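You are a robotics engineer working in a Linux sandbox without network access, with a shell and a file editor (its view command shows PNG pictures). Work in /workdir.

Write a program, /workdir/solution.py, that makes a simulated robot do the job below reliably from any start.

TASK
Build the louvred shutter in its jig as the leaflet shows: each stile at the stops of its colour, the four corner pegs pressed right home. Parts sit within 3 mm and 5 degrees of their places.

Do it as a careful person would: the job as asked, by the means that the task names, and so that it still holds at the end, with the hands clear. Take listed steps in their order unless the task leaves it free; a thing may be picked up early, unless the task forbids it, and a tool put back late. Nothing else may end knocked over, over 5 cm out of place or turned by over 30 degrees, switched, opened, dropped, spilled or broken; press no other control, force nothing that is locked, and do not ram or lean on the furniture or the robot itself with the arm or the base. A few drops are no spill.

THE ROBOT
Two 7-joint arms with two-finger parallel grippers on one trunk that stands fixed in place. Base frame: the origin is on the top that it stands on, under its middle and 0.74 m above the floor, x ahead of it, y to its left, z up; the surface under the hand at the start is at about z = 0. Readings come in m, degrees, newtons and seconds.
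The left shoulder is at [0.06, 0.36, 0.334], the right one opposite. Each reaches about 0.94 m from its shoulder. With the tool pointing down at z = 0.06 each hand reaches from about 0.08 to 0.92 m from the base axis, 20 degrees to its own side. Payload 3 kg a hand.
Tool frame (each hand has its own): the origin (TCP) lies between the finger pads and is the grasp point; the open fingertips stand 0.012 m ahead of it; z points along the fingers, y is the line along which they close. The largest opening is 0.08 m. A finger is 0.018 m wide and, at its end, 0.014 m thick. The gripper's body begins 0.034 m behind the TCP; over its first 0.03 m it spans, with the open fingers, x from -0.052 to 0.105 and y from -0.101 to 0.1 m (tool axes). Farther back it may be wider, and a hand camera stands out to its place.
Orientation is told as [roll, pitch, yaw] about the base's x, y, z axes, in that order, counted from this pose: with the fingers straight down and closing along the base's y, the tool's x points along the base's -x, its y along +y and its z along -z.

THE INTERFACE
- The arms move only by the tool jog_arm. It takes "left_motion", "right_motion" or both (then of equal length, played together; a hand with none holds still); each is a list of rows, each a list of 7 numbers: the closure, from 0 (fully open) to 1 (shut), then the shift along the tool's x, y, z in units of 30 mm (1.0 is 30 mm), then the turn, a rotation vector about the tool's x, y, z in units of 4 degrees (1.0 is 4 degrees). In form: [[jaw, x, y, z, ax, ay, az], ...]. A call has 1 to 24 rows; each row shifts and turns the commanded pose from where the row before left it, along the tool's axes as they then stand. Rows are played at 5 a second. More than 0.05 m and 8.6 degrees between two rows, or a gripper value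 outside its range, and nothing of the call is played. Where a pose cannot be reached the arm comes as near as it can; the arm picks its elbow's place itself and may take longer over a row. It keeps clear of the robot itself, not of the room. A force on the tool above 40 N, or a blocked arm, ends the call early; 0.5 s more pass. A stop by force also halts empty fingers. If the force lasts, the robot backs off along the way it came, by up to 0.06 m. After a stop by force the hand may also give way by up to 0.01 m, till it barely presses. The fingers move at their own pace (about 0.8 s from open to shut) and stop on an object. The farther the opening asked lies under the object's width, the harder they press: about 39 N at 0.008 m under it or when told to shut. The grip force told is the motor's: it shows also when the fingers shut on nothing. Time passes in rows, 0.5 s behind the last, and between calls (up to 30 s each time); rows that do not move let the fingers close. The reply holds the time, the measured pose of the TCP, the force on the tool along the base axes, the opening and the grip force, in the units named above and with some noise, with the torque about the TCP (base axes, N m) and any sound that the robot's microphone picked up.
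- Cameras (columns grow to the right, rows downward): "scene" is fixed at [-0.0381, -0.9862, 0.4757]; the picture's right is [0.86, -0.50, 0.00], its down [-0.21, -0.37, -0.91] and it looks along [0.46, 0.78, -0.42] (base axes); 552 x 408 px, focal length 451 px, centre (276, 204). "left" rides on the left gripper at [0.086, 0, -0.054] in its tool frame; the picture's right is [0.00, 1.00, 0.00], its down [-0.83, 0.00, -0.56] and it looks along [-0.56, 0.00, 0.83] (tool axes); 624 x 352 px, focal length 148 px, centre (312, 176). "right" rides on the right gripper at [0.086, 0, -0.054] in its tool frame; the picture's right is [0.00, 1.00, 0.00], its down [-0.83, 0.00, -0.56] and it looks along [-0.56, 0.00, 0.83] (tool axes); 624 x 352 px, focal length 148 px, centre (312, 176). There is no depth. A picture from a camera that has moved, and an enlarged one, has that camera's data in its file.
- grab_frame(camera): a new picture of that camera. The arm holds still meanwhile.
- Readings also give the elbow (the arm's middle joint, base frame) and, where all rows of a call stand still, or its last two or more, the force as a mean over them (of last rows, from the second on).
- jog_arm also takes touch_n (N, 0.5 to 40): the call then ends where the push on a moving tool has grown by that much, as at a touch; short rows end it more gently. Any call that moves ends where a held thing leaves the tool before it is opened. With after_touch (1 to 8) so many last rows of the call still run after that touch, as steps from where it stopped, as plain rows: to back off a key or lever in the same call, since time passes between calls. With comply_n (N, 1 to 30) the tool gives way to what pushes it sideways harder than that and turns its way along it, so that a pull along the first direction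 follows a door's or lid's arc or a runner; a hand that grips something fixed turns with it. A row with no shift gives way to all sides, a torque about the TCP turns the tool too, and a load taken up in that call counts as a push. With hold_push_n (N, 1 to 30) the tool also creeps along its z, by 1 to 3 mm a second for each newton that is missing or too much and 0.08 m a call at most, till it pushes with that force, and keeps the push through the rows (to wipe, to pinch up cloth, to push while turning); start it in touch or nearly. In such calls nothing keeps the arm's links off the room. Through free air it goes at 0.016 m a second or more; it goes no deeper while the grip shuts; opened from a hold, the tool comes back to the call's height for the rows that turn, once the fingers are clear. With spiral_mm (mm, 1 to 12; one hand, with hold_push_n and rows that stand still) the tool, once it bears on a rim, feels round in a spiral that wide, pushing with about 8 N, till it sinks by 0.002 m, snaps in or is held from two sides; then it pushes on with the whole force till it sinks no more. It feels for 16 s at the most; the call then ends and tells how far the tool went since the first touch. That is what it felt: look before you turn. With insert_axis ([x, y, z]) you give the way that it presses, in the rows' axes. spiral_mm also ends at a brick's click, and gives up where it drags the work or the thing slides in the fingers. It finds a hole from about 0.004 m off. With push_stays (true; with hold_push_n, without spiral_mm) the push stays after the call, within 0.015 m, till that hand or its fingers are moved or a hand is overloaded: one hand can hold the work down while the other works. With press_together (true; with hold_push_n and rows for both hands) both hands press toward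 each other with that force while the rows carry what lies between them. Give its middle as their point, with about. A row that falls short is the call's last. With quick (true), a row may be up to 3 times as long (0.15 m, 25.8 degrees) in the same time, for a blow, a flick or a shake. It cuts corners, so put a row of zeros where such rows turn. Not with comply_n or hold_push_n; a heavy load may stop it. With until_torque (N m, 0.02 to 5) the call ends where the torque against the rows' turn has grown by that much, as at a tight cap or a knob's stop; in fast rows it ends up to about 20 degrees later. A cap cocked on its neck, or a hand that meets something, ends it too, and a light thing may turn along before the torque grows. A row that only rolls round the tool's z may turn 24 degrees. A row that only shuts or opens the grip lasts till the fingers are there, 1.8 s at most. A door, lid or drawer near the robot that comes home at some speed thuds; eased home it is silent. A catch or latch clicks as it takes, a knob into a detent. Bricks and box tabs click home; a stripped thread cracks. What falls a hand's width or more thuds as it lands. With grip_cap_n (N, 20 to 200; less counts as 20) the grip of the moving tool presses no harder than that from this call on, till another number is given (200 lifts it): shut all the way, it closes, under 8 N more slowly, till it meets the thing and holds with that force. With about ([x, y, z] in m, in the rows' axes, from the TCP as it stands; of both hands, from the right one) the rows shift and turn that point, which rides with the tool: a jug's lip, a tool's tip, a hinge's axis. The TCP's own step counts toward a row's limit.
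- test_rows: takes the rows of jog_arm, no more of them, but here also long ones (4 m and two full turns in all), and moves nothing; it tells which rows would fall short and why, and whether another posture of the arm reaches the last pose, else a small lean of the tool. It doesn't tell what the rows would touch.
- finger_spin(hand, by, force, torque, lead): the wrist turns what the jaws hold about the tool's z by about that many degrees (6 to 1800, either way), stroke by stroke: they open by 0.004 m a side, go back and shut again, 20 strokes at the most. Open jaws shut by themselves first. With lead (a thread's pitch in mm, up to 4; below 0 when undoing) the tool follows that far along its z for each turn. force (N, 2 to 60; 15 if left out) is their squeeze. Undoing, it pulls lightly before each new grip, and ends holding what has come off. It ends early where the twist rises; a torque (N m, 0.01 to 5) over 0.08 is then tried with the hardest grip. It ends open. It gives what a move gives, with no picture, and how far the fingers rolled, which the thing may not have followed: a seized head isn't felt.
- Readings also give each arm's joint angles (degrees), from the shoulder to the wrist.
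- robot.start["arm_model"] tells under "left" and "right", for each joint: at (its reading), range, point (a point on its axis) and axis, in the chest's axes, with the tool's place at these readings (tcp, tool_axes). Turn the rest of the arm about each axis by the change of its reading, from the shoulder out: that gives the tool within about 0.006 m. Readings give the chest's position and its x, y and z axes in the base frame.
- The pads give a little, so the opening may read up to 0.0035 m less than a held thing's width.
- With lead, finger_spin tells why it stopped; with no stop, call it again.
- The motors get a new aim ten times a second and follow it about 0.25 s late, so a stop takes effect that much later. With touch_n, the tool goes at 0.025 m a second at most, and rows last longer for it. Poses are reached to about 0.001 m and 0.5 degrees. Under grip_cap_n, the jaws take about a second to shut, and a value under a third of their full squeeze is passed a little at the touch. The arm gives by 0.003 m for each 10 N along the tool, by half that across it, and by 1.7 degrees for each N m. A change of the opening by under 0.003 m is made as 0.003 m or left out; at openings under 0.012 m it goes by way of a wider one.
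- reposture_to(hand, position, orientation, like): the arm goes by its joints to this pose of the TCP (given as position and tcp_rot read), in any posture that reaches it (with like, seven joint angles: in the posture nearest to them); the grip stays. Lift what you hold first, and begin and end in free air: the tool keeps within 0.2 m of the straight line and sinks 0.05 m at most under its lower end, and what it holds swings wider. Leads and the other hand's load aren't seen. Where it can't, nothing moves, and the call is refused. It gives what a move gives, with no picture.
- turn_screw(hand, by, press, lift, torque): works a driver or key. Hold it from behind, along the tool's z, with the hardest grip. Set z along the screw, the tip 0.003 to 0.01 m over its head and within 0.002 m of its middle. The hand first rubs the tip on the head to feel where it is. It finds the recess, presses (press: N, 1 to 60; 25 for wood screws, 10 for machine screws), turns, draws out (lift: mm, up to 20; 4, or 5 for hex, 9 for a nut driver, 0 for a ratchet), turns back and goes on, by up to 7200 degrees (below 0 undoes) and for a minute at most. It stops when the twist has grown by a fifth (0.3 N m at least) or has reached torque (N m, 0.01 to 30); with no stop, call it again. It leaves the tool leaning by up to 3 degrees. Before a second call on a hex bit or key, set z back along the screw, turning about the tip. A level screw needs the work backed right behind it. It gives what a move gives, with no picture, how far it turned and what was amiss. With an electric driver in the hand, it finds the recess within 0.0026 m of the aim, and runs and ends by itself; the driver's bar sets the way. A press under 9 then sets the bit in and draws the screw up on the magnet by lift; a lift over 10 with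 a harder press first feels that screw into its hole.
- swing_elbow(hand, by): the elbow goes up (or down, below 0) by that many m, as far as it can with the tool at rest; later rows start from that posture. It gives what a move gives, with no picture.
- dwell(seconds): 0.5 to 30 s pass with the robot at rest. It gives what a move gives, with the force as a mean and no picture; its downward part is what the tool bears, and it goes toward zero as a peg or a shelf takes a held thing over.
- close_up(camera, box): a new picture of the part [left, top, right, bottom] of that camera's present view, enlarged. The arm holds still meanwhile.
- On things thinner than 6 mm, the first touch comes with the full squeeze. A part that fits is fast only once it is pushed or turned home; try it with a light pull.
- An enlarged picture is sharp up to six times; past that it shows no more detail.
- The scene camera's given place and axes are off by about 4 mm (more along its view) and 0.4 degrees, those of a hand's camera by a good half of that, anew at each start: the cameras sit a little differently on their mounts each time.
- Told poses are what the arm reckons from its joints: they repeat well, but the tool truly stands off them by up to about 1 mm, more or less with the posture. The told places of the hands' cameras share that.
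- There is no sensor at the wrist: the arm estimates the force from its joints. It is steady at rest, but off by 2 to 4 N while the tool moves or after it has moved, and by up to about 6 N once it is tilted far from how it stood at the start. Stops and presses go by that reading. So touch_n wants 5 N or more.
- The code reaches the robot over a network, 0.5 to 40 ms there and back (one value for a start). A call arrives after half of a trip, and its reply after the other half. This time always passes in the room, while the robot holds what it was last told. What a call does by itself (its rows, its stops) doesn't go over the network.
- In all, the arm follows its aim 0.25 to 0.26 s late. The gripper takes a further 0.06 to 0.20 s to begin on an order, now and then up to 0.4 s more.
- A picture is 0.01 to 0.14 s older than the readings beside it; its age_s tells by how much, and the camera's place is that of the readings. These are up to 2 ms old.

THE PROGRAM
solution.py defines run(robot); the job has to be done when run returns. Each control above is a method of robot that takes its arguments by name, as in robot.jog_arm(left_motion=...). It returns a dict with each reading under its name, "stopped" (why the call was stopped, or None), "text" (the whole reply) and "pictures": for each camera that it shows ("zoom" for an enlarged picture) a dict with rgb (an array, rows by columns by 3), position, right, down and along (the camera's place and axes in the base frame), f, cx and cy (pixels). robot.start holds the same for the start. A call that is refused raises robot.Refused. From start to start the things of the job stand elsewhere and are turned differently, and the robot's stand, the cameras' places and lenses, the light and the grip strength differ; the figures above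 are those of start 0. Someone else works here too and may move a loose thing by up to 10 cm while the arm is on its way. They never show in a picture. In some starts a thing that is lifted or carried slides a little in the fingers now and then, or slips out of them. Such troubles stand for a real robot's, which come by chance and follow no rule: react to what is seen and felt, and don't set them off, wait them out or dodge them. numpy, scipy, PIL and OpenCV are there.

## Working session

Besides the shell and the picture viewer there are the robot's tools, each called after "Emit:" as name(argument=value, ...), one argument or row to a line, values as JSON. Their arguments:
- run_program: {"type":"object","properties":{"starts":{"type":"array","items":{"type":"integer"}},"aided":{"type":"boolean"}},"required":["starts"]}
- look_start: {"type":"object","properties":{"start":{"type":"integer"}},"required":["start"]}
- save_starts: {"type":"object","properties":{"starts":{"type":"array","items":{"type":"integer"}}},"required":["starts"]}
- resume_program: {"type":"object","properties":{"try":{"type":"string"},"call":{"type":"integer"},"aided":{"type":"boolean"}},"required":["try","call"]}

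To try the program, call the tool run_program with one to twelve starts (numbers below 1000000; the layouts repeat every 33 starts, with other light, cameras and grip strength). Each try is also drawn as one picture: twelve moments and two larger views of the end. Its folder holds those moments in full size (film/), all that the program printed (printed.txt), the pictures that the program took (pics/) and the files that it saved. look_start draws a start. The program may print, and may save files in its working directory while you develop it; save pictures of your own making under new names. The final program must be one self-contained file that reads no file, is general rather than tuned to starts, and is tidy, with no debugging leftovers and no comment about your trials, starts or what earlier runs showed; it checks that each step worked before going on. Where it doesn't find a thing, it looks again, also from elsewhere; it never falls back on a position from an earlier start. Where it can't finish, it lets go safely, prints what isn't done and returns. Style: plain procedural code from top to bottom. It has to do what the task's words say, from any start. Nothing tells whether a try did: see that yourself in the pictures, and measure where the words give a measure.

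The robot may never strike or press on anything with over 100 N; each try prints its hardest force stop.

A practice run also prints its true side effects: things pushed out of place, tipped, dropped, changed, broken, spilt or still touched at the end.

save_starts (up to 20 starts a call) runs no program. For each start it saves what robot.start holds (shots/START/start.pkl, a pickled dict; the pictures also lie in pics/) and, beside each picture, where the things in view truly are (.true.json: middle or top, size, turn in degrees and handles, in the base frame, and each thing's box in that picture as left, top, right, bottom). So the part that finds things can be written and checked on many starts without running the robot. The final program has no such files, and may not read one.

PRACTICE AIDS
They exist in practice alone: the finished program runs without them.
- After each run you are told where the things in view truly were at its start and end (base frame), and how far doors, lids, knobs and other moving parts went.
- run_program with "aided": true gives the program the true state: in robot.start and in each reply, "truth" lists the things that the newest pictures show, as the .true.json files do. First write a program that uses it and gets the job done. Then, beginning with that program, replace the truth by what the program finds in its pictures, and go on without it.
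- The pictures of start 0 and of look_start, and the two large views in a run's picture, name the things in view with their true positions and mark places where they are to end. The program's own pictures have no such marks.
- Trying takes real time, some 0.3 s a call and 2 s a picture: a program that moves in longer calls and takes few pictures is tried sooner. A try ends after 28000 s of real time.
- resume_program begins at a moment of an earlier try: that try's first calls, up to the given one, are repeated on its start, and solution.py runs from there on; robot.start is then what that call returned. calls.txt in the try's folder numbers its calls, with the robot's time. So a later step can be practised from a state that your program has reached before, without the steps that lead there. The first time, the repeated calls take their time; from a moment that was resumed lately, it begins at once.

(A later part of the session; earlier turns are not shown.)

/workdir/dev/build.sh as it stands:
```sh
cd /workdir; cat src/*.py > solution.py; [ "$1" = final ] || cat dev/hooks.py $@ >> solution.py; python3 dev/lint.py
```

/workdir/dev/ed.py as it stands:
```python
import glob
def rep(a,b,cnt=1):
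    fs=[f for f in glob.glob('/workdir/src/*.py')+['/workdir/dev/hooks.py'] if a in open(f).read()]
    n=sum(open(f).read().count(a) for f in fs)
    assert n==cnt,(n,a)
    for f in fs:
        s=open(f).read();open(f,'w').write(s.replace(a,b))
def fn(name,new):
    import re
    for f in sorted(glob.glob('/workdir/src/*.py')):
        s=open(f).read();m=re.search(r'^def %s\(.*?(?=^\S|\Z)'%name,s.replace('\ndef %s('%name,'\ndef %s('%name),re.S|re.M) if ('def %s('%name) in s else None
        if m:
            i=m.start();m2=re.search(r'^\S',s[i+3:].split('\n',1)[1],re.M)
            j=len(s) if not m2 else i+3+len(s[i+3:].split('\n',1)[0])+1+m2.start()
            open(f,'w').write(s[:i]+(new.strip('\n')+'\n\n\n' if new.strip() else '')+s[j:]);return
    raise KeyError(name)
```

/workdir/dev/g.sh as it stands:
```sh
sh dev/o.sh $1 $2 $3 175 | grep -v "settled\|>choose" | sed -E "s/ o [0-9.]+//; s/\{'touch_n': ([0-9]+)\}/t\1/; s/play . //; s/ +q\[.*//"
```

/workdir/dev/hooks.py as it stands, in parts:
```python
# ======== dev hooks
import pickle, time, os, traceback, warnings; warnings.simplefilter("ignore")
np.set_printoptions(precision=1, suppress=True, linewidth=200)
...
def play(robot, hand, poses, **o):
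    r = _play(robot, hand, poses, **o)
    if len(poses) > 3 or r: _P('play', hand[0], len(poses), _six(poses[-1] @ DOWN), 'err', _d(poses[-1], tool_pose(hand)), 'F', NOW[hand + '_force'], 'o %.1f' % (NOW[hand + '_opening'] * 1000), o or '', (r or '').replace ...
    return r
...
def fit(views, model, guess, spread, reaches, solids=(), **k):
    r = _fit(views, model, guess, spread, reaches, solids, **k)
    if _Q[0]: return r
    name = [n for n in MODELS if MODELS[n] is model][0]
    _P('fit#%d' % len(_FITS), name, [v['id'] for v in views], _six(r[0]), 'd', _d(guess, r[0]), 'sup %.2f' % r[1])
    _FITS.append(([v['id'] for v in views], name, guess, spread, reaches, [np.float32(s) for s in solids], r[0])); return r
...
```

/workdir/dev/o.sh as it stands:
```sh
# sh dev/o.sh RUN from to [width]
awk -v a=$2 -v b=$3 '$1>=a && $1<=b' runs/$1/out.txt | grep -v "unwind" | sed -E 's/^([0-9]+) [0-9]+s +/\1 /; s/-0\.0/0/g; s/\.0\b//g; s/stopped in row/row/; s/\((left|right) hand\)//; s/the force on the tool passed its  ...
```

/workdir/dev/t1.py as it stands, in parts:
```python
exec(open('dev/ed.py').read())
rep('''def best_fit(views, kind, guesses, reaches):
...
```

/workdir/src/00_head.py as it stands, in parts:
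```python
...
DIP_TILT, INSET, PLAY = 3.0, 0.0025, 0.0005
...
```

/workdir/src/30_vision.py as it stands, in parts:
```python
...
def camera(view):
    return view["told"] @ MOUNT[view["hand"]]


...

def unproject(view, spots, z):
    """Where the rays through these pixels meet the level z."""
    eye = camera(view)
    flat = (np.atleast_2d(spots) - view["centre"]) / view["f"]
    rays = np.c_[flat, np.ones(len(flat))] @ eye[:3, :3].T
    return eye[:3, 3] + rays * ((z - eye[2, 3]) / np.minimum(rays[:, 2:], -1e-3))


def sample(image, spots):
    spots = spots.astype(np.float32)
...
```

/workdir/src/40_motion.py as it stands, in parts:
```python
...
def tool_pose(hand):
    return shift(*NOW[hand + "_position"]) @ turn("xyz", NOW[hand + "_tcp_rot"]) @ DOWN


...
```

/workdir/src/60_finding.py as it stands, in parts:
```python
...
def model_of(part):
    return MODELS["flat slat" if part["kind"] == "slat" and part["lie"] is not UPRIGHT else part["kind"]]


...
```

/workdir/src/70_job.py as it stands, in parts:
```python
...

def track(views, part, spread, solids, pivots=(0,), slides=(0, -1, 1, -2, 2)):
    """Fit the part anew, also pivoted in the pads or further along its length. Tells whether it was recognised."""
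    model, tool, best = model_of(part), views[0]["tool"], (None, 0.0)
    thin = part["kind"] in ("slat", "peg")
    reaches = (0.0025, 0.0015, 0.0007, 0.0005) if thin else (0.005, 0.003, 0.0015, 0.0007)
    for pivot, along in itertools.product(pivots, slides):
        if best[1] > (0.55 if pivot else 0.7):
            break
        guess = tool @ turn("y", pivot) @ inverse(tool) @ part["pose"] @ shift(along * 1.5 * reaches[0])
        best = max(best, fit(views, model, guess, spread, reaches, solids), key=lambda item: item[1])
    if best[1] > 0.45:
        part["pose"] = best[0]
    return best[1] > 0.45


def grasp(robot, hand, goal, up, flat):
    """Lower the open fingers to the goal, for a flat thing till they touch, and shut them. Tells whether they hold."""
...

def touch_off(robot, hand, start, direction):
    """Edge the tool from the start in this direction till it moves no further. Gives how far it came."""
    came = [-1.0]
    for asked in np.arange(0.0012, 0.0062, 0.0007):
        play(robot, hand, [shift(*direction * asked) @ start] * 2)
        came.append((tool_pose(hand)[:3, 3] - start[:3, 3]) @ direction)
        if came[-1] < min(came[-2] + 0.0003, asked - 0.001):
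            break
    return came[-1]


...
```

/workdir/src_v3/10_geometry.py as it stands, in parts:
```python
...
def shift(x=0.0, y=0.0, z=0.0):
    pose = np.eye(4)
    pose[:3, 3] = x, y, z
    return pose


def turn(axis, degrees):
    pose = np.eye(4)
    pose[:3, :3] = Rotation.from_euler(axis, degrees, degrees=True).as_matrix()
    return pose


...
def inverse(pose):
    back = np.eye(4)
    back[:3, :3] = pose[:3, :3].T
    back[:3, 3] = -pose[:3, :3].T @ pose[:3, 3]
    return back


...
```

```bash
cd /workdir && python3 - <<'E'
exec(open('dev/ed.py').read())
fn('track','''def track(views, part, spread, solids, pivots=(0,), slides=(0, -1, 1, -2, 2)):
    """Fit the part anew, also pivoted in the pads or further along its length. Tells whether it was recognised."""
    model, tool, best = model_of(part), views[0]["tool"], (None, 0.0)
    reaches = (0.005, 0.003, 0.0015, 0.0007)
    searches = [reaches, (0.02, 0.014, 0.009) + reaches]
    if part["kind"] in ("slat", "peg"):
        searches = [(0.0025, 0.0015, 0.0007, 0.0005)]
    for pivot, along, reaches in itertools.product(pivots, slides, searches):
        if best[1] > (0.6 if pivot else 0.7):
            break
        guess = tool @ turn("y", pivot) @ inverse(tool) @ part["pose"] @ shift(along * 1.5 * searches[0][0])
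        best = max(best, fit(views, model, guess, spread, reaches, solids), key=lambda item: item[1])
    if best[1] > 0.45:
        part["pose"] = best[0]
    return best[1] > 0.45
''')
fn('touch_off','''def touch_off(robot, hand, start, direction):
    """Edge the tool from the start in this direction till it moves no further. Gives how far it came."""
    came = [-1.0]
    for asked in np.arange(INSET + PLAY, 0.0068, 0.0007):
        play(robot, hand, [shift(*direction * asked) @ start] * 3)
        came.append((tool_pose(hand)[:3, 3] - start[:3, 3]) @ direction)
        if came[-1] < min(came[-2] + 0.0003, asked - 0.0014):
            break
    return came[-1]
''')
rep('''def unproject(view, spots, z):
    """Where the rays through these pixels meet the level z."""
    eye = camera(view)
    flat = (np.atleast_2d(spots) - view["centre"]) / view["f"]
    rays = np.c_[flat, np.ones(len(flat))] @ eye[:3, :3].T
    return eye[:3, 3] + rays * ((z - eye[2, 3]) / np.minimum(rays[:, 2:], -1e-3))


''','')
rep("if len(poses) > 3 or r:","if len(poses) > 3 or r or sys._getframe(1).f_code.co_name == 'touch_off':")
rep("import pickle, time, os, traceback","import pickle, time, os, sys, traceback")
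E
grep -l unproject dev/*.py; sh dev/build.sh; cat src/60_finding.py
```

```text
undefined [] unused []
# ---------------------------------------------------------------- finding things

def hull_of(part):
    return apply(part["pose"], MODELS[part["kind"]]["hull"])


def find_jig(robot):
    for target in ((0.37, 0.0), (0.45, 0.15), (0.45, -0.15)):
        if look_from(robot, "left", (*target, 0), 0.42):
            views = [picture(robot, "left")]
            for pose, _ in scan(views, MODELS["jig"], (0.15, 0.6, -0.3, 0.3), range(-45, 46, 2), 0.003, 2):
                pose, backing = fit(views, MODELS["jig"], pose, (0.02, 0.02, 0.005, 0.3, 0.3, 5), (0.01, 0.006, 0.004))
                if backing > 0.6:
                    return pose
    return None


def find_leaflet(robot, jig):
    for aside in (0.0, 0.15, -0.15):
        if look_from(robot, "left", apply(jig, (0.2, aside, 0.05)), 0.36, pitch=10):
            views = [picture(robot, "left")]
            for pose, score in scan(views, MODELS["leaflet"], (0.3, 0.8, -0.4, 0.4), range(-30, 31, 2), 0.003, 1):
                pose, _ = fit(views, MODELS["leaflet"], pose, ON_TOP, (0.008, 0.004, 0.003), surroundings())
                if score > 0.4:
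                    return pose
    return None


def calibrate(robot, hand, guess):
    """Fit the camera's place on its mount, and the jig's pose, to pictures of the jig from all round."""
    model, views, x = MODELS["jig"], [], np.zeros(12)
    spread = np.r_[0.01, 0.01, 0.001, 0.001, 0.001, 0.05, [0.003] * 3, [0.005] * 3]

    def relative(x, view):
        return inverse(view["told"] @ twist(x[6:])) @ guess @ twist(x[:6])

    for distance, yaw, pitch in ((0.33, 0, 38), (0.24, 70, 0), (0.27, 165, 15), (0.24, 90, 38), (0.24, 0, 0)):
        if not look_from(robot, hand, guess[:3, 3], distance, -yaw * SIDE[hand], pitch):
            continue
        views += [picture(robot, hand, apply(guess, corners((-0.135, y), (0.135, 0), STOPS))) for y in (-0.19, 0.19)]
        for reach in (0.008, 0.004, 0.002, 0.001):
            matches = [match_edges(view, model, guess @ twist(x[:6]), [], reach) for view in views]
            matches = [match for match in matches if match]
            x = adjust(matches, relative, x, spread, reach)
            MOUNT[hand], JIG[hand] = twist(x[6:]), guess @ twist(x[:6])
    return len(views) >= 6 and support(matches, JIG[hand]) > 0.55


def missing(kind):
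    return sum(name == kind for name, _ in SEATS) - sum(part["kind"] == kind for part in PARTS)


def model_of(part):
    return MODELS["flat slat" if part["kind"] == "slat" and part["lie"] is not UPRIGHT else part["kind"]]


def new_part(kind, pose):
    return dict(kind=kind, pose=pose, lie=UPRIGHT, fallen=False, hand=None, seat=None)


def spot(robot, hand, kinds, area):
    """Note the parts of these kinds that the hand's camera sees and that aren't known yet."""
    wide = picture(robot, hand, corners(area[::2], area[1::2], 0.02))
    for kind in kinds:
        model, thin = MODELS[kind], kind in ("slat", "peg")
        if not missing(kind):
            continue
        yaws = np.arange(0, model["period"], 1.0 if thin else 2.5)
        for pose, score in scan([wide], model, area, yaws, 0.0015 if thin else 0.003, 10, model.get("level", 0.0)):
            part = new_part(kind, pose)
            if score < (0.5 if thin else 0.3) or not missing(kind) or taken(part):
                continue
            views = [picture(robot, hand, hull_of(part))]
            reaches = (0.003, 0.002, 0.001) if thin else (0.008, 0.004, 0.002, 0.001)
            part["pose"], backing = fit(views, model, pose, ON_TOP, reaches, screens(part))
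            if backing > 0.55 and in_sight(views[0], hull_of(part), []).mean() > 0.8 and not taken(part):
                PARTS.append(part)


def topmost(kind, pose, lies):
    """Of the poses that look alike and of these sides, the two that face upward most."""
    alike, lie = max(itertools.product(MODELS[kind]["alike"], lies), key=lambda pair: (pose @ pair[0] @ pair[1])[2, 2])
    return dict(pose=pose @ middle_of(kind) @ alike @ inverse(middle_of(kind)), lie=lie)


def fallen_part(kind, pose):
    lies = [UPRIGHT, turn("y", 90)] if kind == "peg" else [UPRIGHT, turn("x", 90), turn("x", -90)]
    return dict(new_part(kind, pose), fallen=True, **topmost(kind, pose, lies))


def strays(views, colour, area):
    """Clouds of points, the largest first, that show this colour from all sides though no known part explains it."""
    grid = np.moveaxis(np.mgrid[area[0]:area[1]:0.003, area[2]:area[3]:0.003, 0.002:0.12:0.003], 0, 3)
    coloured = np.array([sample(colour_map(view, colour), project(view, grid).reshape(len(grid), -1, 2)).ravel() > 0
                         for view in views])
    likely = coloured.sum(0) >= 2
    points, votes = grid.reshape(-1, 3)[likely], 0
    similar = solids_of(part for part in PARTS if MODELS[part["kind"]]["colour"] == colour)
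    for view, matching in zip(views, coloured[:, likely]):
        eye = camera(view)[:3, 3]
        explained = hidden(2 * points - eye, eye, [solid + (0, 0, 0, 0.002) for solid in similar])
        votes = votes + in_sight(view, points, surroundings()) * np.where(matching, np.where(explained, 0.5, 1), -2)
    likely[likely] = votes >= 2
    labels, _ = ndimage.label(likely.reshape(grid.shape[:3]), np.ones((3, 3, 3)))
    sizes = np.bincount(labels.ravel())
    return [grid[labels == label] for label in np.argsort(-sizes) if label and sizes[label] > 15]


def fallen_guesses(views, kind, area):
    """Poses in which a part of this kind may lie: as it was laid out, or along any stray streak of its colour."""
    model, length = MODELS[kind], max(MODELS[kind]["size"])
    laid_out = scan(views, model, area, range(0, model["period"], 2), 0.002, 8, model.get("level", 0.0))
    guesses = [pose for pose, _ in laid_out if not taken(new_part(kind, pose))][:2]
    streaks = []
    for cloud in strays(views, model["colour"], np.add(area, np.multiply(length / 2, (-1, 1, -1, 1)))):
        middle = cloud.mean(0)
        axis = np.linalg.eigh(np.cov(cloud.T))[1][:, -1]
        low, high = np.percentile((cloud - middle) @ axis, (0.5, 99.5))
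        pose = shift(*middle) @ turn("yz", np.degrees([-np.arcsin(axis[2]), np.arctan2(axis[1], axis[0])]))
        places = [(low + high) / 2] if high - low > 0.95 * length else [low + length / 2, high - length / 2]
        if 0.4 * length < high - low < 1.4 * length:
            streaks.append([pose @ shift(x, 0, z) for x in places for z in (0, -0.008)])
    along = (turn("y", 90) if kind == "peg" else UPRIGHT) @ inverse(middle_of(kind))
    ends = (0,) if model["period"] == 180 else (0, 180)
    return guesses + [pose @ turn("xz", angles) @ along
                      for poses in streaks[:3] for pose in poses for angles in itertools.product(model["rolls"], ends)]


def rests(part):
    """Whether the part lies on the bench or on something known, rather than under the bench or in mid air."""
    lowest = hull_of(part)[:, 2].min()
    return lowest > -0.004 and min(lowest, clearance(hull_of(part), surroundings() + RACKS)) < 0.01


def best_fit(views, kind, guesses, reaches):
    """The part as it fits the pictures best, in a place that is free, and its support."""
    fits = [fit(views, model_of(fallen_part(kind, guess)), guess, (0.02, 0.02, 0.02, 20, 20, 20), reaches, surroundings())
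            for guess in guesses]
    parts = [(fallen_part(kind, pose), backing) for pose, backing in fits]
    return max([item for item in parts if not taken(item[0]) and rests(item[0])], key=lambda item: item[1], default=(None, 0.0))


def spot_fallen(robot, hand, kind, x, y):
    """Look round this place for a part that may lie on its side, aslant or on top of other things."""
    area, reach = (x - 0.14, x + 0.14, y - 0.14, y + 0.14), max(MODELS[kind]["size"]) / 4
    views = look_round(robot, hand, corners(area[::2], area[1::2], 0.02, -reach), 0.33)
    if len(views) < 2:
        return
    part, backing = best_fit(views, kind, fallen_guesses(views, kind, area), (0.008, 0.005, 0.003, 0.0015))
    if backing > 0.3:
        near = look_round(robot, hand, np.vstack([hull_of(part) + margin for margin in (-0.012, 0.012)]), 0.2 + reach)
        ends = [part["lie"] @ turn("z", angle) @ inverse(part["lie"]) for angle in (0, 180)]
        guesses = [shift(z=z) @ pose @ middle_of(kind) @ end @ inverse(middle_of(kind))
                   for end in ends for pose in (part["pose"], between_pads(part)[0]) for z in (0, -0.003, 0.003)]
        part, backing = best_fit((near + views)[:4], kind, guesses, (0.003, 0.0015, 0.001, 0.0007))
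        if backing > 0.45:
            PARTS.append(part)


def racked(part):
    return "holder" in MODELS[part["kind"]] and part["lie"] is UPRIGHT


def screens(part):
    """What may hide the part: the things round it, and the holder in which a slat or peg stands."""
    holder = [block((-1, -1, 0), (1, 1, HOLDERS))] if racked(part) and not part["fallen"] else []
    return surroundings(part) + holder + giver_solids(part)


def taken(part):
    """Whether a known thing already fills the part's place."""
    core = [(x, 0, z) for x in (-0.3, -0.1, 0.1, 0.3) for z in (0.06, 0.5, 0.9)]
    return clearance(apply(part["pose"], np.multiply(core, MODELS[part["kind"]]["size"])), surroundings()) < 0


def survey(robot, stations):
    for hand, x, y in stations:
        kinds = [kind for kind in GRIPS if missing(kind)]
        if kinds and look_from(robot, hand, (x + 0.04, y, 0), 0.4):
            spot(robot, hand, kinds, (x - 0.2, x + 0.2, y - 0.27, y + 0.27))


def search(robot, part):
    """Forget where the part and its loose neighbours were, and look for them: near by first, then everywhere."""
    x, y, _ = part["pose"][:3, 3]
    PARTS[:] = [other for other in PARTS if other is not part]
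    hand = "left" if y > 0.1 else "right"
    JAWS.update(left=WIDE, right=WIDE)
    if part["fallen"] or racked(part):
        spot_fallen(robot, hand, part["kind"], x, y)
    if missing(part["kind"]):
        PARTS[:] = [other for other in PARTS if other["seat"] is not None or apart(other["pose"], part["pose"])[0] > 0.12]
        survey(robot, [(hand, x, y), (hand, x + 0.08, y - 0.1 * SIDE[hand])] + STATIONS)


def comb(robot, kind):
    """Look all over the bench for a missing part, however it may lie. Tells whether one turned up."""
    count = missing(kind)
    survey(robot, STATIONS)
    for hand, x, y in sorted(STATIONS, key=lambda station: station[0] == "left"):
        if missing(kind) == count > 0:
            spot_fallen(robot, hand, kind, x, y)
    return missing(kind) < count


def find_everything(robot):
    for hand in SIDE:
        SHOULDER[hand] = np.add(NOW["chest position"], robot.start["arm_model"][hand]["point"][0])
        column = block((-0.2, -0.075, 0), (0.075, 0.075, 0.42))
        cut = block((-0.2, -0.2, 0), (0.075, 0.075, 0.42))
        FIXED.extend(placed([np.vstack([column, placed([cut], turn("z", -45))[0]])], shift(*SHOULDER[hand][:2])))
        move(robot, hand, shift(z=max(0.0, 0.34 - AIM[hand][2, 3])) @ AIM[hand])
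    FIXED.append(block((BENCH_DEPTH, -2, 0), (2, 2, 2)))
    jig = find_jig(robot)
    if jig is None:
        return "the jig wasn't found"
    leaflet = find_leaflet(robot, jig)
    if leaflet is not None:
        FIXED.extend(placed(MODELS["leaflet"]["solids"], leaflet))
    for hand in SIDE:
        if not calibrate(robot, hand, jig):
            return "the jig couldn't be measured"
        if hand == "left":
            FIXED.extend(placed(MODELS["jig"]["solids"], JIG[hand]))
        survey(robot, [station for station in STATIONS[:5] if station[0] == hand])
    survey(robot, STATIONS[5:])
    for part in PARTS:
        RACKS.extend(placed(MODELS[part["kind"]].get("holder", []), part["pose"]))
    return None
```

Emit:
run_program(
  starts=[12,13,15,18,21,24,9],
)

```text
start 12: the program ran to its end; ended at 890 s after 548 calls; force stops 1, the hardest at 40 N; side effects: none; picture: runs/022_start12/film.png
truly, at the start (base frame, m): front shutter stile middle [0.385, 0.347, 0.018], turned -3.0 degrees; cover strip middle [0.37, 0.415, 0.005], turned 0.0 degrees; shutter rail middle [0.459, -0.325, 0.023], turned -1.0 degrees; back shutter stile middle [0.357, 0.276, 0.018], turned 3.0 degrees; cover strip middle [0.321, 0.497, 0.005], turned 2.0 degrees; shutter rail middle [0.575, -0.291, 0.023], turned -27.0 degrees; louvre slat middle [0.29, -0.213, 0.023], turned -90.0 degrees; louvre slat middle [0.29, -0.247, 0.023], turned -90.0 degrees; louvre slat middle [0.29, -0.281, 0.023], turned -90.0 degrees; louvre slat middle [0.29, -0.315, 0.023], turned -90.0 degrees; louvre slat middle [0.29, -0.349, 0.023], turned -90.0 degrees; louvre slat middle [0.29, -0.383, 0.023], turned -90.0 degrees; louvre slat middle [0.29, -0.417,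 0.023], turned -90.0 degrees; corner peg middle [0.267, -0.485, 0.034], turned -90.0 degrees; corner peg middle [0.309, -0.485, 0.034], turned -90.0 degrees; corner peg middle [0.351, -0.485, 0.034], turned -90.0 degrees
truly, at the end (base frame, m): front shutter stile middle [0.238, 0.03, 0.03], turned -90.0 degrees; cover strip middle [0.432, 0.03, 0.052], turned -90.0 degrees; shutter rail middle [0.335, 0.18, 0.035], turned 90.0 degrees; back shutter stile middle [0.432, 0.03, 0.03], turned -90.0 degrees; cover strip middle [0.238, 0.03, 0.052], turned -90.0 degrees; shutter rail middle [0.335, -0.12, 0.035], turned -90.0 degrees; louvre slat middle [0.334, 0.132, 0.032], turned -90.0 degrees; louvre slat middle [0.335, 0.1, 0.032], turned -90.0 degrees; louvre slat middle [0.335, 0.068, 0.032], turned -90.0 degrees; louvre slat middle [0.336, 0.036, 0.032], turned -90.0 degrees; louvre slat middle [0.335, 0.004, 0.032], turned -90.0 degrees; louvre slat middle [0.335, -0.028, 0.032], turned -90.0 degrees; louvre slat middle [0.335, -0.06, 0.032], turned -90.0 degrees; corner peg middle [0.238, -0.12, 0.045], turned -2.0 degrees; corner peg middle [0.433, 0.181, 0.045], turned 0.0 degrees; corner peg middle [0.432, -0.12, 0.045], turned -30.0 degrees
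The shutter is built.

start 13: the program ran to its end; ended at 929 s after 557 calls; force stops 0; side effects: none; picture: runs/022_start13/film.png
truly, at the start (base frame, m): front shutter stile middle [0.334, 0.337, 0.018], turned 0.0 degrees; cover strip middle [0.403, 0.455, 0.005], turned -2.0 degrees; shutter rail middle [0.518, -0.219, 0.023], turned 76.0 degrees; back shutter stile middle [0.303, 0.249, 0.018], turned 4.0 degrees; cover strip middle [0.413, 0.547, 0.005], turned -11.0 degrees; shutter rail middle [0.533, -0.464, 0.023], turned -157.0 degrees; louvre slat middle [0.29, -0.213, 0.023], turned -90.0 degrees; louvre slat middle [0.29, -0.247, 0.023], turned -90.0 degrees; louvre slat middle [0.29, -0.281, 0.023], turned -90.0 degrees; louvre slat middle [0.29, -0.315, 0.023], turned -90.0 degrees; louvre slat middle [0.29, -0.349, 0.023], turned -90.0 degrees; louvre slat middle [0.29, -0.383, 0.023], turned -90.0 degrees; louvre slat middle [0.29, -0.417, 0.023], turned -90.0 degrees; corner peg middle [0.351, -0.485, 0.034], turned -90.0 degrees; corner peg middle [0.393, -0.485, 0.034], turned -90.0 degrees; shutter leaflet middle [0.656, 0.101, 0.133], turned -91.0 degrees
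truly, at the end (base frame, m): front shutter stile middle [0.238, 0.03, 0.03], turned -90.0 degrees; cover strip middle [0.432, 0.03, 0.052], turned -90.0 degrees; shutter rail middle [0.335, 0.18, 0.035], turned -90.0 degrees; back shutter stile middle [0.432, 0.03, 0.03], turned -90.0 degrees; cover strip middle [0.238, 0.03, 0.052], turned -90.0 degrees; shutter rail middle [0.335, -0.12, 0.035], turned -90.0 degrees; louvre slat middle [0.334, 0.132, 0.032], turned -90.0 degrees; louvre slat middle [0.335, 0.1, 0.032], turned -90.0 degrees; louvre slat middle [0.335, 0.068, 0.032], turned -90.0 degrees; louvre slat middle [0.335, 0.036, 0.032], turned -90.0 degrees; louvre slat middle [0.334, 0.004, 0.032], turned -90.0 degrees; louvre slat middle [0.335, -0.028, 0.032], turned -90.0 degrees; louvre slat middle [0.335, -0.06, 0.032], turned -90.0 degrees; corner peg middle [0.238, -0.12, 0.045], turned 2.0 degrees; corner peg middle [0.432, 0.18, 0.045], turned 30.0 degrees; corner peg middle [0.432, -0.119, 0.045], turned -30.0 degrees
The shutter is built.

start 15: the program ran to its end; ended at 997 s after 594 calls; force stops 0; side effects: none; picture: runs/022_start15/film.png
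truly, at the start (base frame, m): front shutter stile middle [0.405, 0.34, 0.018], turned 1.0 degrees; cover strip middle [0.384, 0.43, 0.005], turned -1.0 degrees; shutter rail middle [0.424, -0.328, 0.023], turned -4.0 degrees; back shutter stile middle [0.37, 0.258, 0.018], turned 2.0 degrees; cover strip middle [0.417, 0.553, 0.005], turned -18.0 degrees; shutter rail middle [0.505, -0.202, 0.023], turned -173.0 degrees; louvre slat middle [0.29, -0.213, 0.023], turned -90.0 degrees; louvre slat middle [0.29, -0.247, 0.023], turned -90.0 degrees; louvre slat middle [0.29, -0.281, 0.023], turned -90.0 degrees; louvre slat middle [0.29, -0.315, 0.023], turned -90.0 degrees; louvre slat middle [0.29, -0.349, 0.023], turned -90.0 degrees; louvre slat middle [0.29, -0.383, 0.023], turned -90.0 degrees; louvre slat middle [0.29, -0.417, 0.023], turned -90.0 degrees; corner peg middle [0.267, -0.485, 0.034], turned -90.0 degrees; corner peg middle [0.309, -0.485, 0.034], turned -90.0 degrees; corner peg middle [0.351, -0.485, 0.034], turned -90.0 degrees
truly, at the end (base frame, m): front shutter stile middle [0.238, 0.03, 0.03], turned -90.0 degrees; cover strip middle [0.432, 0.03, 0.052], turned -90.0 degrees; shutter rail middle [0.335, -0.12, 0.035], turned -90.0 degrees; back shutter stile middle [0.432, 0.03, 0.03], turned -90.0 degrees; cover strip middle [0.238, 0.03, 0.052], turned -90.0 degrees; shutter rail middle [0.335, 0.18, 0.035], turned -90.0 degrees; louvre slat middle [0.334, 0.132, 0.032], turned -90.0 degrees; louvre slat middle [0.336, 0.1, 0.032], turned -90.0 degrees; louvre slat middle [0.334, 0.068, 0.032], turned -90.0 degrees; louvre slat middle [0.334, 0.036, 0.032], turned -90.0 degrees; louvre slat middle [0.335, 0.004, 0.032], turned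 -90.0 degrees; louvre slat middle [0.335, -0.028, 0.032], turned -90.0 degrees; louvre slat middle [0.336, -0.06, 0.032], turned -90.0 degrees; corner peg middle [0.238, -0.12, 0.045], turned 3.0 degrees; corner peg middle [0.432, 0.18, 0.045], turned -1.0 degrees; corner peg middle [0.432, -0.12, 0.045], turned -26.0 degrees
The shutter is built.

start 18: the program ran to its end; ended at 974 s after 575 calls; force stops 2, the hardest at 40 N; side effects: none; picture: runs/022_start18/film.png
truly, at the start (base frame, m): front shutter stile middle [0.405, 0.335, 0.018], turned -1.0 degrees; cover strip middle [0.322, 0.428, 0.005], turned -5.0 degrees; shutter rail middle [0.427, -0.304, 0.023], turned 1.0 degrees; back shutter stile middle [0.345, 0.261, 0.018], turned -4.0 degrees; cover strip middle [0.402, 0.563, 0.005], turned 174.0 degrees; shutter rail middle [0.514, -0.305, 0.023], turned -1.0 degrees; louvre slat middle [0.29, -0.213, 0.023], turned -90.0 degrees; louvre slat middle [0.29, -0.247, 0.023], turned -90.0 degrees; louvre slat middle [0.29, -0.281, 0.023], turned -90.0 degrees; louvre slat middle [0.29, -0.315, 0.023], turned -90.0 degrees; louvre slat middle [0.29, -0.349, 0.023], turned -90.0 degrees; louvre slat middle [0.29, -0.383, 0.023], turned -90.0 degrees; louvre slat middle [0.29, -0.417, 0.023], turned -90.0 degrees; corner peg middle [0.267, -0.485, 0.034], turned -90.0 degrees; corner peg middle [0.309, -0.485, 0.034], turned -90.0 degrees; corner peg middle [0.351, -0.485, 0.034], turned -90.0 degrees
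truly, at the end (base frame, m): front shutter stile middle [0.238, 0.03, 0.03], turned -90.0 degrees; cover strip middle [0.432, 0.03, 0.052], turned -90.0 degrees; shutter rail middle [0.335, -0.12, 0.035], turned -90.0 degrees; back shutter stile middle [0.432, 0.03, 0.03], turned -90.0 degrees; cover strip middle [0.239, 0.03, 0.052], turned 90.0 degrees; shutter rail middle [0.335, 0.18, 0.035], turned -90.0 degrees; louvre slat middle [0.335, 0.132, 0.032], turned -90.0 degrees; louvre slat middle [0.335, 0.1, 0.032], turned -90.0 degrees; louvre slat middle [0.336, 0.068, 0.032], turned -90.0 degrees; louvre slat middle [0.335, 0.036, 0.032], turned -90.0 degrees; louvre slat middle [0.335, 0.004, 0.032], turned -90.0 degrees; louvre slat middle [0.335, -0.028, 0.032], turned -90.0 degrees; louvre slat middle [0.335, -0.06, 0.032], turned -90.0 degrees; corner peg middle [0.239, -0.12, 0.045], turned 1.0 degrees; corner peg middle [0.433, 0.18, 0.045], turned 0.0 degrees; corner peg middle [0.432, -0.12, 0.045], turned -30.0 degrees
The shutter is built.

start 21: the program ran to its end; ended at 922 s after 556 calls; force stops 0; side effects: none; picture: runs/022_start21/film.png
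truly, at the start (base frame, m): front shutter stile middle [0.39, 0.341, 0.018], turned 2.0 degrees; cover strip middle [0.408, 0.405, 0.005], turned -1.0 degrees; shutter rail middle [0.438, -0.285, 0.023], turned -5.0 degrees; back shutter stile middle [0.371, 0.25, 0.018], turned 2.0 degrees; cover strip middle [0.394, 0.524, 0.005], turned -14.0 degrees; shutter rail middle [0.627, -0.31, 0.023], turned 179.0 degrees; louvre slat middle [0.29, -0.213, 0.023], turned -90.0 degrees; louvre slat middle [0.29, -0.247, 0.023], turned -90.0 degrees; louvre slat middle [0.29, -0.281, 0.023], turned -90.0 degrees; louvre slat middle [0.29, -0.315, 0.023], turned -90.0 degrees; louvre slat middle [0.29, -0.349, 0.023], turned -90.0 degrees; louvre slat middle [0.29, -0.383, 0.023], turned -90.0 degrees; louvre slat middle [0.29, -0.417, 0.023], turned -90.0 degrees; corner peg middle [0.267, -0.485, 0.034], turned -90.0 degrees; corner peg middle [0.309, -0.485, 0.034], turned -90.0 degrees; corner peg middle [0.351, -0.485, 0.034], turned -90.0 degrees
truly, at the end (base frame, m): front shutter stile middle [0.238, 0.03, 0.03], turned -90.0 degrees; cover strip middle [0.432, 0.03, 0.052], turned -90.0 degrees; shutter rail middle [0.335, 0.18, 0.035], turned 90.0 degrees; back shutter stile middle [0.432, 0.03, 0.03], turned -90.0 degrees; cover strip middle [0.239, 0.03, 0.052], turned -90.0 degrees; shutter rail middle [0.335, -0.12, 0.035], turned 90.0 degrees; louvre slat middle [0.336, 0.132, 0.032], turned -90.0 degrees; louvre slat middle [0.335, 0.1, 0.032], turned -90.0 degrees; louvre slat middle [0.335, 0.068, 0.032], turned -90.0 degrees; louvre slat middle [0.335, 0.036, 0.032], turned -90.0 degrees; louvre slat middle [0.335, 0.004, 0.032], turned -90.0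 degrees; louvre slat middle [0.335, -0.028, 0.032], turned -90.0 degrees; louvre slat middle [0.334, -0.06, 0.032], turned -90.0 degrees; corner peg middle [0.238, -0.12, 0.045], turned -1.0 degrees; corner peg middle [0.432, 0.18, 0.045], turned 0.0 degrees; corner peg middle [0.433, -0.12, 0.045], turned -30.0 degrees
The shutter is built.

start 24: the program ran to its end; ended at 1203 s after 775 calls; force stops 0; side effects: none; picture: runs/022_start24/film.png
truly, at the start (base frame, m): front shutter stile middle [0.337, 0.349, 0.018], turned 0.0 degrees; cover strip middle [0.384, 0.425, 0.005], turned 0.0 degrees; shutter rail middle [0.638, -0.354, 0.023], turned 161.0 degrees; back shutter stile middle [0.302, 0.258, 0.018], turned 7.0 degrees; cover strip middle [0.303, 0.512, 0.005], turned 0.0 degrees; shutter rail middle [0.511, -0.433, 0.023], turned -10.0 degrees; louvre slat middle [0.29, -0.213, 0.023], turned -90.0 degrees; louvre slat middle [0.29, -0.247, 0.023], turned -90.0 degrees; louvre slat middle [0.29, -0.281, 0.023], turned -90.0 degrees; louvre slat middle [0.29, -0.315, 0.023], turned -90.0 degrees; louvre slat middle [0.29, -0.349, 0.023], turned -90.0 degrees; louvre slat middle [0.29, -0.383, 0.023], turned -90.0 degrees; louvre slat middle [0.29, -0.417, 0.023], turned -90.0 degrees; corner peg middle [0.267, -0.485, 0.034], turned -90.0 degrees; corner peg middle [0.309, -0.485, 0.034], turned -90.0 degrees; corner peg middle [0.351, -0.485, 0.034], turned -90.0 degrees
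truly, at the end (base frame, m): front shutter stile middle [0.238, 0.03, 0.03], turned -90.0 degrees; cover strip middle [0.432, 0.03, 0.052], turned -90.0 degrees; shutter rail middle [0.335, 0.18, 0.035], turned -90.0 degrees; back shutter stile middle [0.432, 0.03, 0.03], turned -90.0 degrees; cover strip middle [0.239, 0.03, 0.052], turned -90.0 degrees; shutter rail middle [0.335, -0.12, 0.035], turned -90.0 degrees; louvre slat middle [0.335, 0.132, 0.032], turned -90.0 degrees; louvre slat middle [0.334, 0.1, 0.032], turned -90.0 degrees; louvre slat middle [0.335, 0.068, 0.032], turned -90.0 degrees; louvre slat middle [0.335, 0.036, 0.032], turned -90.0 degrees; louvre slat middle [0.335, 0.004, 0.032], turned -90.0 degrees; louvre slat middle [0.335, -0.028, 0.032], turned -90.0 degrees; louvre slat middle [0.334, -0.06, 0.032], turned -90.0 degrees; corner peg middle [0.238, -0.12, 0.045], turned 1.0 degrees; corner peg middle [0.432, 0.18, 0.045], turned 0.0 degrees; corner peg middle [0.432, -0.12, 0.045], turned -29.0 degrees
The shutter is built.

start 9: the program ran to its end; ended at 1021 s after 609 calls; force stops 0; side effects: none; picture: runs/022_start9/film.png
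truly, at the start (base frame, m): front shutter stile middle [0.395, 0.354, 0.018], turned -2.0 degrees; cover strip middle [0.37, 0.415, 0.005], turned 0.0 degrees; shutter rail middle [0.42, -0.301, 0.023], turned -4.0 degrees; back shutter stile middle [0.332, 0.275, 0.018], turned -4.0 degrees; cover strip middle [0.346, 0.508, 0.005], turned 9.0 degrees; shutter rail middle [0.612, -0.286, 0.023], turned -24.0 degrees; louvre slat middle [0.29, -0.213, 0.023], turned -90.0 degrees; louvre slat middle [0.29, -0.247, 0.023], turned -90.0 degrees; louvre slat middle [0.29, -0.281, 0.023], turned -90.0 degrees; louvre slat middle [0.29, -0.315, 0.023], turned -90.0 degrees; louvre slat middle [0.29, -0.349, 0.023], turned -90.0 degrees; louvre slat middle [0.29, -0.383, 0.023], turned -90.0 degrees; louvre slat middle [0.29, -0.417, 0.023], turned -90.0 degrees; corner peg middle [0.267, -0.485, 0.034], turned -90.0 degrees; corner peg middle [0.309, -0.485, 0.034], turned -90.0 degrees; corner peg middle [0.351, -0.485, 0.034], turned -90.0 degrees
truly, at the end (base frame, m): front shutter stile middle [0.238, 0.03, 0.03], turned -90.0 degrees; cover strip middle [0.432, 0.03, 0.052], turned -90.0 degrees; shutter rail middle [0.335, 0.18, 0.035], turned 90.0 degrees; back shutter stile middle [0.432, 0.03, 0.03], turned -90.0 degrees; cover strip middle [0.238, 0.03, 0.052], turned -90.0 degrees; shutter rail middle [0.335, -0.12, 0.035], turned -90.0 degrees; louvre slat middle [0.334, 0.132, 0.032], turned -90.0 degrees; louvre slat middle [0.334, 0.1, 0.032], turned -90.0 degrees; louvre slat middle [0.334, 0.068, 0.032], turned -90.0 degrees; louvre slat middle [0.335, 0.036, 0.032], turned -90.0 degrees; louvre slat middle [0.334, 0.004, 0.032], turned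 -90.0 degrees; louvre slat middle [0.334, -0.028, 0.032], turned -90.0 degrees; louvre slat middle [0.335, -0.06, 0.032], turned -90.0 degrees; corner peg middle [0.238, -0.119, 0.045], turned 0.0 degrees; corner peg middle [0.432, 0.18, 0.045], turned -1.0 degrees; corner peg middle [0.432, -0.12, 0.045], turned -29.0 degrees
The shutter is built.
```

```bash
cd /workdir; python3 dev/sum2.py 022; grep -h "<touch_off" runs/022_*/out.txt | awk '{printf "%s ", $NF}'; grep -c snap runs/022_*/out.txt; grep -h TEXT runs/022_*/out.txt | sed -E 's/^[0-9]+ [0-9]+s +//' | sed -E 's/[0-9.]+/N/g' | sort | uniq -c | sort -rn | head -20
```

```text
== runs/022_start12
  [2]@151 p c@175 OK
  [12]@399 p c@419 OK
  [13]@424 p 40N@454 OK
== runs/022_start13
  [1]@118 p c@147 OK
  [16]@529 p c@545 OK
== runs/022_start15
  [0]@85 p c@116 OK
  [12]@405 p DROP@416 placeX@416 f96(427 490 0 -0 -0 163|0.85) f97(427 490 0 -0 -0 163|0.90) p OK
  [14]@490 TF@491:the arm fell short  pickX@491 f104(308 -486 3 -0 1 16|0.95) f105(309 -485 3 0 -0 32|0.91) p OK
== runs/022_start18
  [2]@158 pickX@162 choose_gripX@167 choose_gripX@167 f53(514 -273 -0 -0 0 90|0.92) f54(514 -273 -0 0 -0 90|0.87) p OK
  [11]@400 p c@422 OK
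  [13]@457 p 40N@486 OK
  [14]@487 p 40N@515 OK
  [16]@546 p c@563 OK
== runs/022_start21
  [1]@116 p c@141 c@142 OK
  [11]@371 p c@393 c@399 OK
  [13]@435 p c@454 OK
  [16]@526 p c@543 OK
== runs/022_start24
  [2]@170 p c@195 OK
  [4]@229 p c@248 c@254 c@260 c@269 c@275 c@281 c@287 c@299 c@305 c@311 placeX@312 c@318 f64(287 -214 9 1 0 0|0.78) f65(287 -214 8 0 0 0|0.78) p c@351 c@357 c@363 c@372 c@378 c@384 c@393 c@399 c@405 placeX@406 c@412 f76(284 -214 9 -0 0 -180|0.81) f77(284 -214 8 -0 0 -180|0.60) p OK
  [10]@567 p c@586 OK
  [11]@597 p c@617 OK
== runs/022_start9
  [0]@83 pickX@87 p OK
  [3]@194 DROP@204 pickX@204 f51(626 -292 0 0 0 -115|0.87) f52(626 -292 -0 0 0 -115|0.92) p OK
  [7]@315 p c@334 OK
  [11]@408 DROP@423 pickX@423 f106(370 416 0 1 0 -1|0.79) f107(370 416 0 0 -0 -1|0.92) p OK
  [14]@519 p c@538 OK
0.0028 0.0027 0.0021 0.0031 0.0026 0.0027 0.0030 0.0027 0.0029 0.0028 0.0033 0.0037 0.0030 0.0030 0.0030 0.0032 0.0028 0.0026 0.0026 0.0024 0.0024 0.0030 0.0030 0.0026 0.0029 0.0026 0.0026 0.0028 0.0031 0.0022 0.0029 0.0039 0.0031 0.0023 0.0017 0.0026 0.0027 0.0033 0.0032 0.0028 0.0038 runs/022_start12/out.txt:4
runs/022_start13/out.txt:4
runs/022_start15/out.txt:4
runs/022_start18/out.txt:4
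runs/022_start21/out.txt:4
runs/022_start24/out.txt:4
runs/022_start9/out.txt:4
     28 TEXT heard: snap
```

```bash
cd /workdir && sh dev/g.sh 022_start24 229 275; grep -n "fit#" runs/022_start24/out.txt | awk '$1+0>0' | sed -E 's/^[0-9]+://' | awk '$1>=100 && $1<=470' | sed -E 's/ [0-9]+s +/ /' | grep -v BEST | cut -c1-140
```

```text
229 fit#52 rail [228, 229] [334.6 -121.1 11.8 -0.2 0 0.3] d (-1.1 -0.4 -0.4 -0.1 0 0) sup 0.95
229 <sits True
229 <install True
229 >install  4
229 <choose_grip <right,[0 0 33.2 0 18 0],[0 0 0 0 0 0]>
229 >pick  right slat[288.6 -214 8.1 0 0 0.3] [0 0 33.2 0 18 0]
230 8 [288.6 -214 76.3 0 18 0.3] err (0.6 -0.7 0.7 -0.3 -0.2 0.1) F [0.3, 1.1, 1]   
232 fit#53 slat [231, 232] [289.2 -213.2 8.2 0 0.8 0.4] d (0.7 0.7 0.1 0 0.8 0.1) sup 0.90
233 7 [289.6 -213.2 62.4 0 18 0.4] err (0.2 -0.3 0.6 -0.3 -0.2 0) F [-0.1, -0.5, 0.4] t12  
237 9 [289.6 -213.2 41.4 0 18 0.4] err (0.2 -0.7 -0.1 -0.2 0.2 0.1) F [1.2, 2.2, 0.6] t12  
238 4 [289.6 -213.2 41.4 0 18 0.4] err (0.2 -0.6 -0.2 -0.2 0.2 0.1) F [1.1, 2.5, 0.6]   
239 10 [289.6 -213.2 83.2 0 18 0.4] err (-0.1 -0.2 -0.5 -0.2 0.2 0.1) F [0, 1.2, -1]   
239 <pick True
239 >place  right slat[289.3 -213.5 49.7 0 0 0.4] [0 110.7 20.1 35 0 0] [0 0 0 0 0 0]
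240 22 [334.7 103.7 97.4 21.7 17 7.1] err (-0.3 -0.3 -1.3 -0.3 0.1 -0.1) F [1.7, 0, 1.2]
242 fit#54 slat [241, 242] [336.1 112.4 71.7 20.6 -2.9 -0.4] d (2 -2.6 6.6 0 -3 -0.6) sup 0.78
242 fit#55 blue stile [241, 242] [432.2 30.4 12 0 -0.1 -89.7] d (0.4 0.2 0.1 0 0 0) sup 1.00
242 fit#56 red stile [241, 242] [237.5 28.8 11.7 0 -0.1 -89.7] d (-0.4 -0.2 -0.2 0 0 0) sup 0.79
243 7 [333.9 111.6 76.8 22.1 19.8 7.9] err (0.4 -0.3 -1 -0.2 0.1 -0.1) F [0.2, 0.6, 1]   
248 9 [333.9 116.6 63.7 22.1 19.8 7.9] err (0.6 -3.8 10 0 -0.1 0.2) F [-0.1, -0.5, 1.9] t8 row 4 : TOUCH 
249 6 [335.9 113.4 72.3 22.1 19.8 7.9] err (-1.4 -0.2 1.3 0.1 -0.1 -0.3) F [-1.4, 0.3, 4.5]   
251 6 [334.5 115.2 73 22.1 19.8 7.9] err (-0.2 -1.5 0.6 0 -0.2 -0.4) F [2.6, -1.4, 1.5]   
254 8 [334.5 117.1 63.9 22.1 19.8 7.9] err (-0.1 -3.9 9.5 0 -0.2 -0.2) F [-1, 1.3, 0.9] t8 row 4 : TOUCH 
255 6 [336.5 114 72.1 22.1 19.8 7.9] err (-1.9 -0.6 1.2 0 0 0.1) F [-1.9, -1.5, 3.8]   
257 6 [334.5 115.8 72.8 22.1 19.8 7.9] err (0.3 -1.7 0.7 -0.1 0.1 -0.1) F [-0.3, -5, 4.6]   
260 7 [334.5 117.5 64.1 22.1 19.8 7.9] err (0.3 -3.9 9.4 0 0.1 0) F [-0.2, -0.7, 0.4] t8 row 3 : TOUCH 
261 9 [333.9 106.3 90.8 22.1 19.8 7.9] err (-1 0.6 -0.1 0 0.1 0) F [0, 0.6, -0.3]   
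263 fit#57 slat [262, 263] [334.3 114.8 69.7 20.9 -2.8 -0.7] d (1.1 -1.2 3.4 0 -2.8 -1.2) sup 0.74
263 fit#58 blue stile [262, 263] [431.8 30.4 11.9 0 -0.1 -89.7] d (-0.1 0.2 0 0 0 0) sup 0.88
263 fit#59 red stile [262, 263] [237.5 29.1 11.6 0 -0.1 -89.7] d (-0.3 0.1 -0.3 0 0 0) sup 0.79
264 6 [333.9 113 73.4 22.5 22.6 9.2] err (-2.6 0.4 0.7 0 -0.2 -0.1) F [-3, -2, 4.5]   
269 9 [333.8 118 60.3 22.5 22.6 9.2] err (0.3 -5.3 13.1 0.3 0.2 0.2) F [-3.2, -1.7, 2.1] t8 row 3 : TOUCH 
270 6 [335.9 113.5 72.1 22.5 22.6 9.2] err (-1.5 -0.5 1.6 -0.1 -0.2 -0.1) F [-11.2, -6.7, 10]   
272 6 [334.5 115.3 72.8 22.5 22.6 9.2] err (2.3 -1.5 -0.7 -0.2 -0.7 -0.4) F [-4.6, -3.7, 1.5]   
275 9 [334.5 117.7 60.2 22.5 22.6 9.2] err (2 -3.2 9 0 -0.7 -0.3) F [1.6, 1.5, 0] t8 row 5 : TOUCH 
110 fit#42 blue stile [109, 110] [431.5 29.4 99.2 -0.1 -0.4 -91.1] d (0.2 -0.5 0.3 -0.2 0.1 -0.5) sup 0.94
131 fit#43 blue stile [130, 131] [432.7 31.2 12.1 -0.1 -0.1 -90.4] d (-0.2 1.9 -0.2 -0.1 0.1 0.1) sup 0.95
134 fit#44 red stile [133, 134] [336.7 348.8 -0.1 0.0 -0.1 -0.3] d (0.6 -0.5 0.2 0.0 -0.1 -0.1) sup 0.95
145 fit#45 red stile [144, 145] [239.8 30.5 98.7 0.1 -0.2 -90.1] d (-0.1 -0.5 -0.1 -0.2 -0.1 0.0) sup 0.82
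170 fit#46 red stile [169, 170] [237.7 30.7 11.8 0.0 -0.2 -90.4] d (-0.6 -0.1 -0.2 -0.2 0.0 0.0) sup 0.94
174 fit#47 rail [173, 174] [637.9 -354.5 -0.5 -0.0 0.0 71.3] d (0.7 -0.4 -0.1 -0.0 0.0 0.0) sup 0.78
185 fit#48 rail [184, 185] [335.1 180.7 90.5 -0.2 0.1 -179.9] d (-0.4 0.4 -0.0 0.0 -0.1 -0.1) sup 0.73
201 fit#49 rail [200, 201] [334.3 179.1 11.7 -0.1 0.0 0.2] d (0.3 -0.8 0.1 0.1 0.0 -0.1) sup 0.99
204 fit#50 rail [203, 204] [510.8 -433.0 -0.2 0.0 -0.0 80.2] d (0.1 0.6 -0.2 0.0 0.0 0.1) sup 0.86
214 fit#51 rail [213, 214] [335.5 -121.1 89.4 -0.1 0.0 0.4] d (-0.1 -0.2 -0.0 -0.1 0.1 0.1) sup 0.91
229 fit#52 rail [228, 229] [334.6 -121.1 11.8 -0.2 0.0 0.3] d (-1.1 -0.4 -0.4 -0.1 -0.0 -0.0) sup 0.95
232 fit#53 slat [231, 232] [289.2 -213.2 8.2 0.0 0.8 0.4] d (0.7 0.7 0.1 0.0 0.8 0.1) sup 0.90
242 fit#54 slat [241, 242] [336.1 112.4 71.7 20.6 -2.9 -0.4] d (2.0 -2.6 6.6 -0.0 -3.0 -0.6) sup 0.78
242 fit#55 blue stile [241, 242] [432.2 30.4 12.0 -0.0 -0.1 -89.7] d (0.4 0.2 0.1 0.0 0.0 -0.0) sup 1.00
242 fit#56 red stile [241, 242] [237.5 28.8 11.7 -0.0 -0.1 -89.7] d (-0.4 -0.2 -0.2 -0.0 -0.0 -0.0) sup 0.79
263 fit#57 slat [262, 263] [334.3 114.8 69.7 20.9 -2.8 -0.7] d (1.1 -1.2 3.4 0.0 -2.8 -1.2) sup 0.74
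263 fit#58 blue stile [262, 263] [431.8 30.4 11.9 -0.0 -0.1 -89.7] d (-0.1 0.2 -0.0 -0.0 -0.0 0.0) sup 0.88
263 fit#59 red stile [262, 263] [237.5 29.1 11.6 -0.0 -0.1 -89.7] d (-0.3 0.1 -0.3 -0.0 -0.0 -0.0) sup 0.79
290 fit#60 slat [289, 290] [334.2 116.4 61.9 21.2 -11.6 -4.0] d (1.8 0.7 -2.7 0.1 -11.6 -4.2) sup 0.17
293 fit#61 slat [292, 293] [353.6 121.6 57.4 20.8 -1.4 0.0] d (-3.7 3.2 -8.8 0.1 -1.4 -0.2) sup 0.75
293 fit#62 blue stile [292, 293] [431.9 30.3 12.0 -0.0 -0.1 -89.7] d (0.1 0.1 0.1 0.0 0.0 -0.0) sup 0.00
293 fit#63 red stile [292, 293] [237.7 29.4 11.5 -0.0 -0.1 -89.7] d (-0.2 0.4 -0.4 -0.0 0.0 -0.0) sup 0.78
335 fit#66 slat [334, 335] [286.3 -213.8 8.6 -0.0 0.0 0.3] d (-0.4 0.4 0.3 -0.1 0.0 0.0) sup 0.93
345 fit#67 slat [344, 345] [336.0 113.1 72.6 20.9 -3.9 -0.3] d (2.7 -2.5 6.4 0.0 -3.8 -1.0) sup 0.78
345 fit#68 blue stile [344, 345] [432.1 30.6 12.0 -0.0 -0.1 -89.7] d (0.2 0.4 0.1 0.0 0.0 -0.0) sup 0.92
345 fit#69 red stile [344, 345] [237.8 29.4 11.6 -0.0 -0.1 -89.7] d (-0.1 0.3 -0.4 -0.0 -0.0 -0.0) sup 0.75
366 fit#70 slat [365, 366] [334.0 114.8 69.9 21.0 -0.8 -0.1] d (-0.5 -1.1 3.4 -0.0 -0.7 -0.2) sup 0.74
366 fit#71 blue stile [365, 366] [432.5 29.8 12.0 -0.0 -0.1 -89.7] d (0.6 -0.4 0.1 0.0 0.0 -0.0) sup 0.00
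366 fit#72 red stile [365, 366] [237.6 29.3 11.8 -0.0 -0.1 -89.7] d (-0.3 0.3 -0.1 -0.0 -0.0 -0.0) sup 0.84
387 fit#73 slat [386, 387] [334.5 115.6 66.7 20.8 -3.9 -1.5] d (1.5 -0.3 0.6 0.0 -3.7 -1.5) sup 0.71
387 fit#74 blue stile [386, 387] [431.7 30.6 11.9 -0.0 -0.1 -89.7] d (-0.2 0.5 -0.0 -0.0 -0.0 0.0) sup 0.00
387 fit#75 red stile [386, 387] [237.6 29.5 11.6 -0.0 -0.1 -89.7] d (-0.2 0.4 -0.4 -0.0 -0.0 -0.0) sup 0.80
429 fit#78 slat [428, 429] [283.6 -213.9 8.5 -0.1 0.0 -179.6] d (-0.1 0.3 0.3 -0.0 0.0 0.1) sup 0.92
439 fit#79 slat [438, 439] [335.4 115.0 65.6 -20.8 -1.7 -179.2] d (0.7 -0.5 0.4 0.1 1.5 0.7) sup 0.86
439 fit#80 blue stile [438, 439] [432.1 30.5 11.9 -0.0 -0.1 -89.7] d (0.2 0.3 0.0 -0.0 0.0 0.0) sup 1.00
439 fit#81 red stile [438, 439] [237.6 29.4 11.6 -0.0 -0.1 -89.7] d (-0.3 0.4 -0.4 -0.0 -0.0 -0.0) sup 0.80
450 fit#82 blue stile [449, 450] [432.2 30.5 11.6 0.0 -0.1 -89.7] d (0.3 0.4 -0.3 -0.0 -0.0 -0.0) sup 0.84
450 fit#83 red stile [449, 450] [237.8 29.4 11.9 -0.0 -0.1 -89.7] d (-0.0 0.3 -0.1 -0.0 0.0 -0.0) sup 0.77
450 fit#84 louvre [449, 450] [334.4 140.3 20.3 34.9 -0.0 0.3] d (0.0 -0.4 0.6 0.0 -0.1 -0.1) sup 0.83
453 fit#85 slat [452, 453] [289.1 -247.2 8.2 0.0 1.1 0.4] d (0.1 0.8 0.1 -0.0 1.1 0.1) sup 0.79
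463 fit#86 slat [462, 463] [334.9 83.0 66.7 21.0 1.8 1.4] d (0.1 -0.3 0.4 0.0 1.7 1.0) sup 0.83
463 fit#87 blue stile [462, 463] [431.7 30.6 11.9 -0.0 -0.1 -89.7] d (-0.2 0.4 0.0 -0.0 -0.0 0.0) sup 0.88
463 fit#88 red stile [462, 463] [237.4 29.6 11.5 -0.0 -0.1 -89.7] d (-0.4 0.5 -0.4 -0.0 -0.0 -0.0) sup 0.70
```

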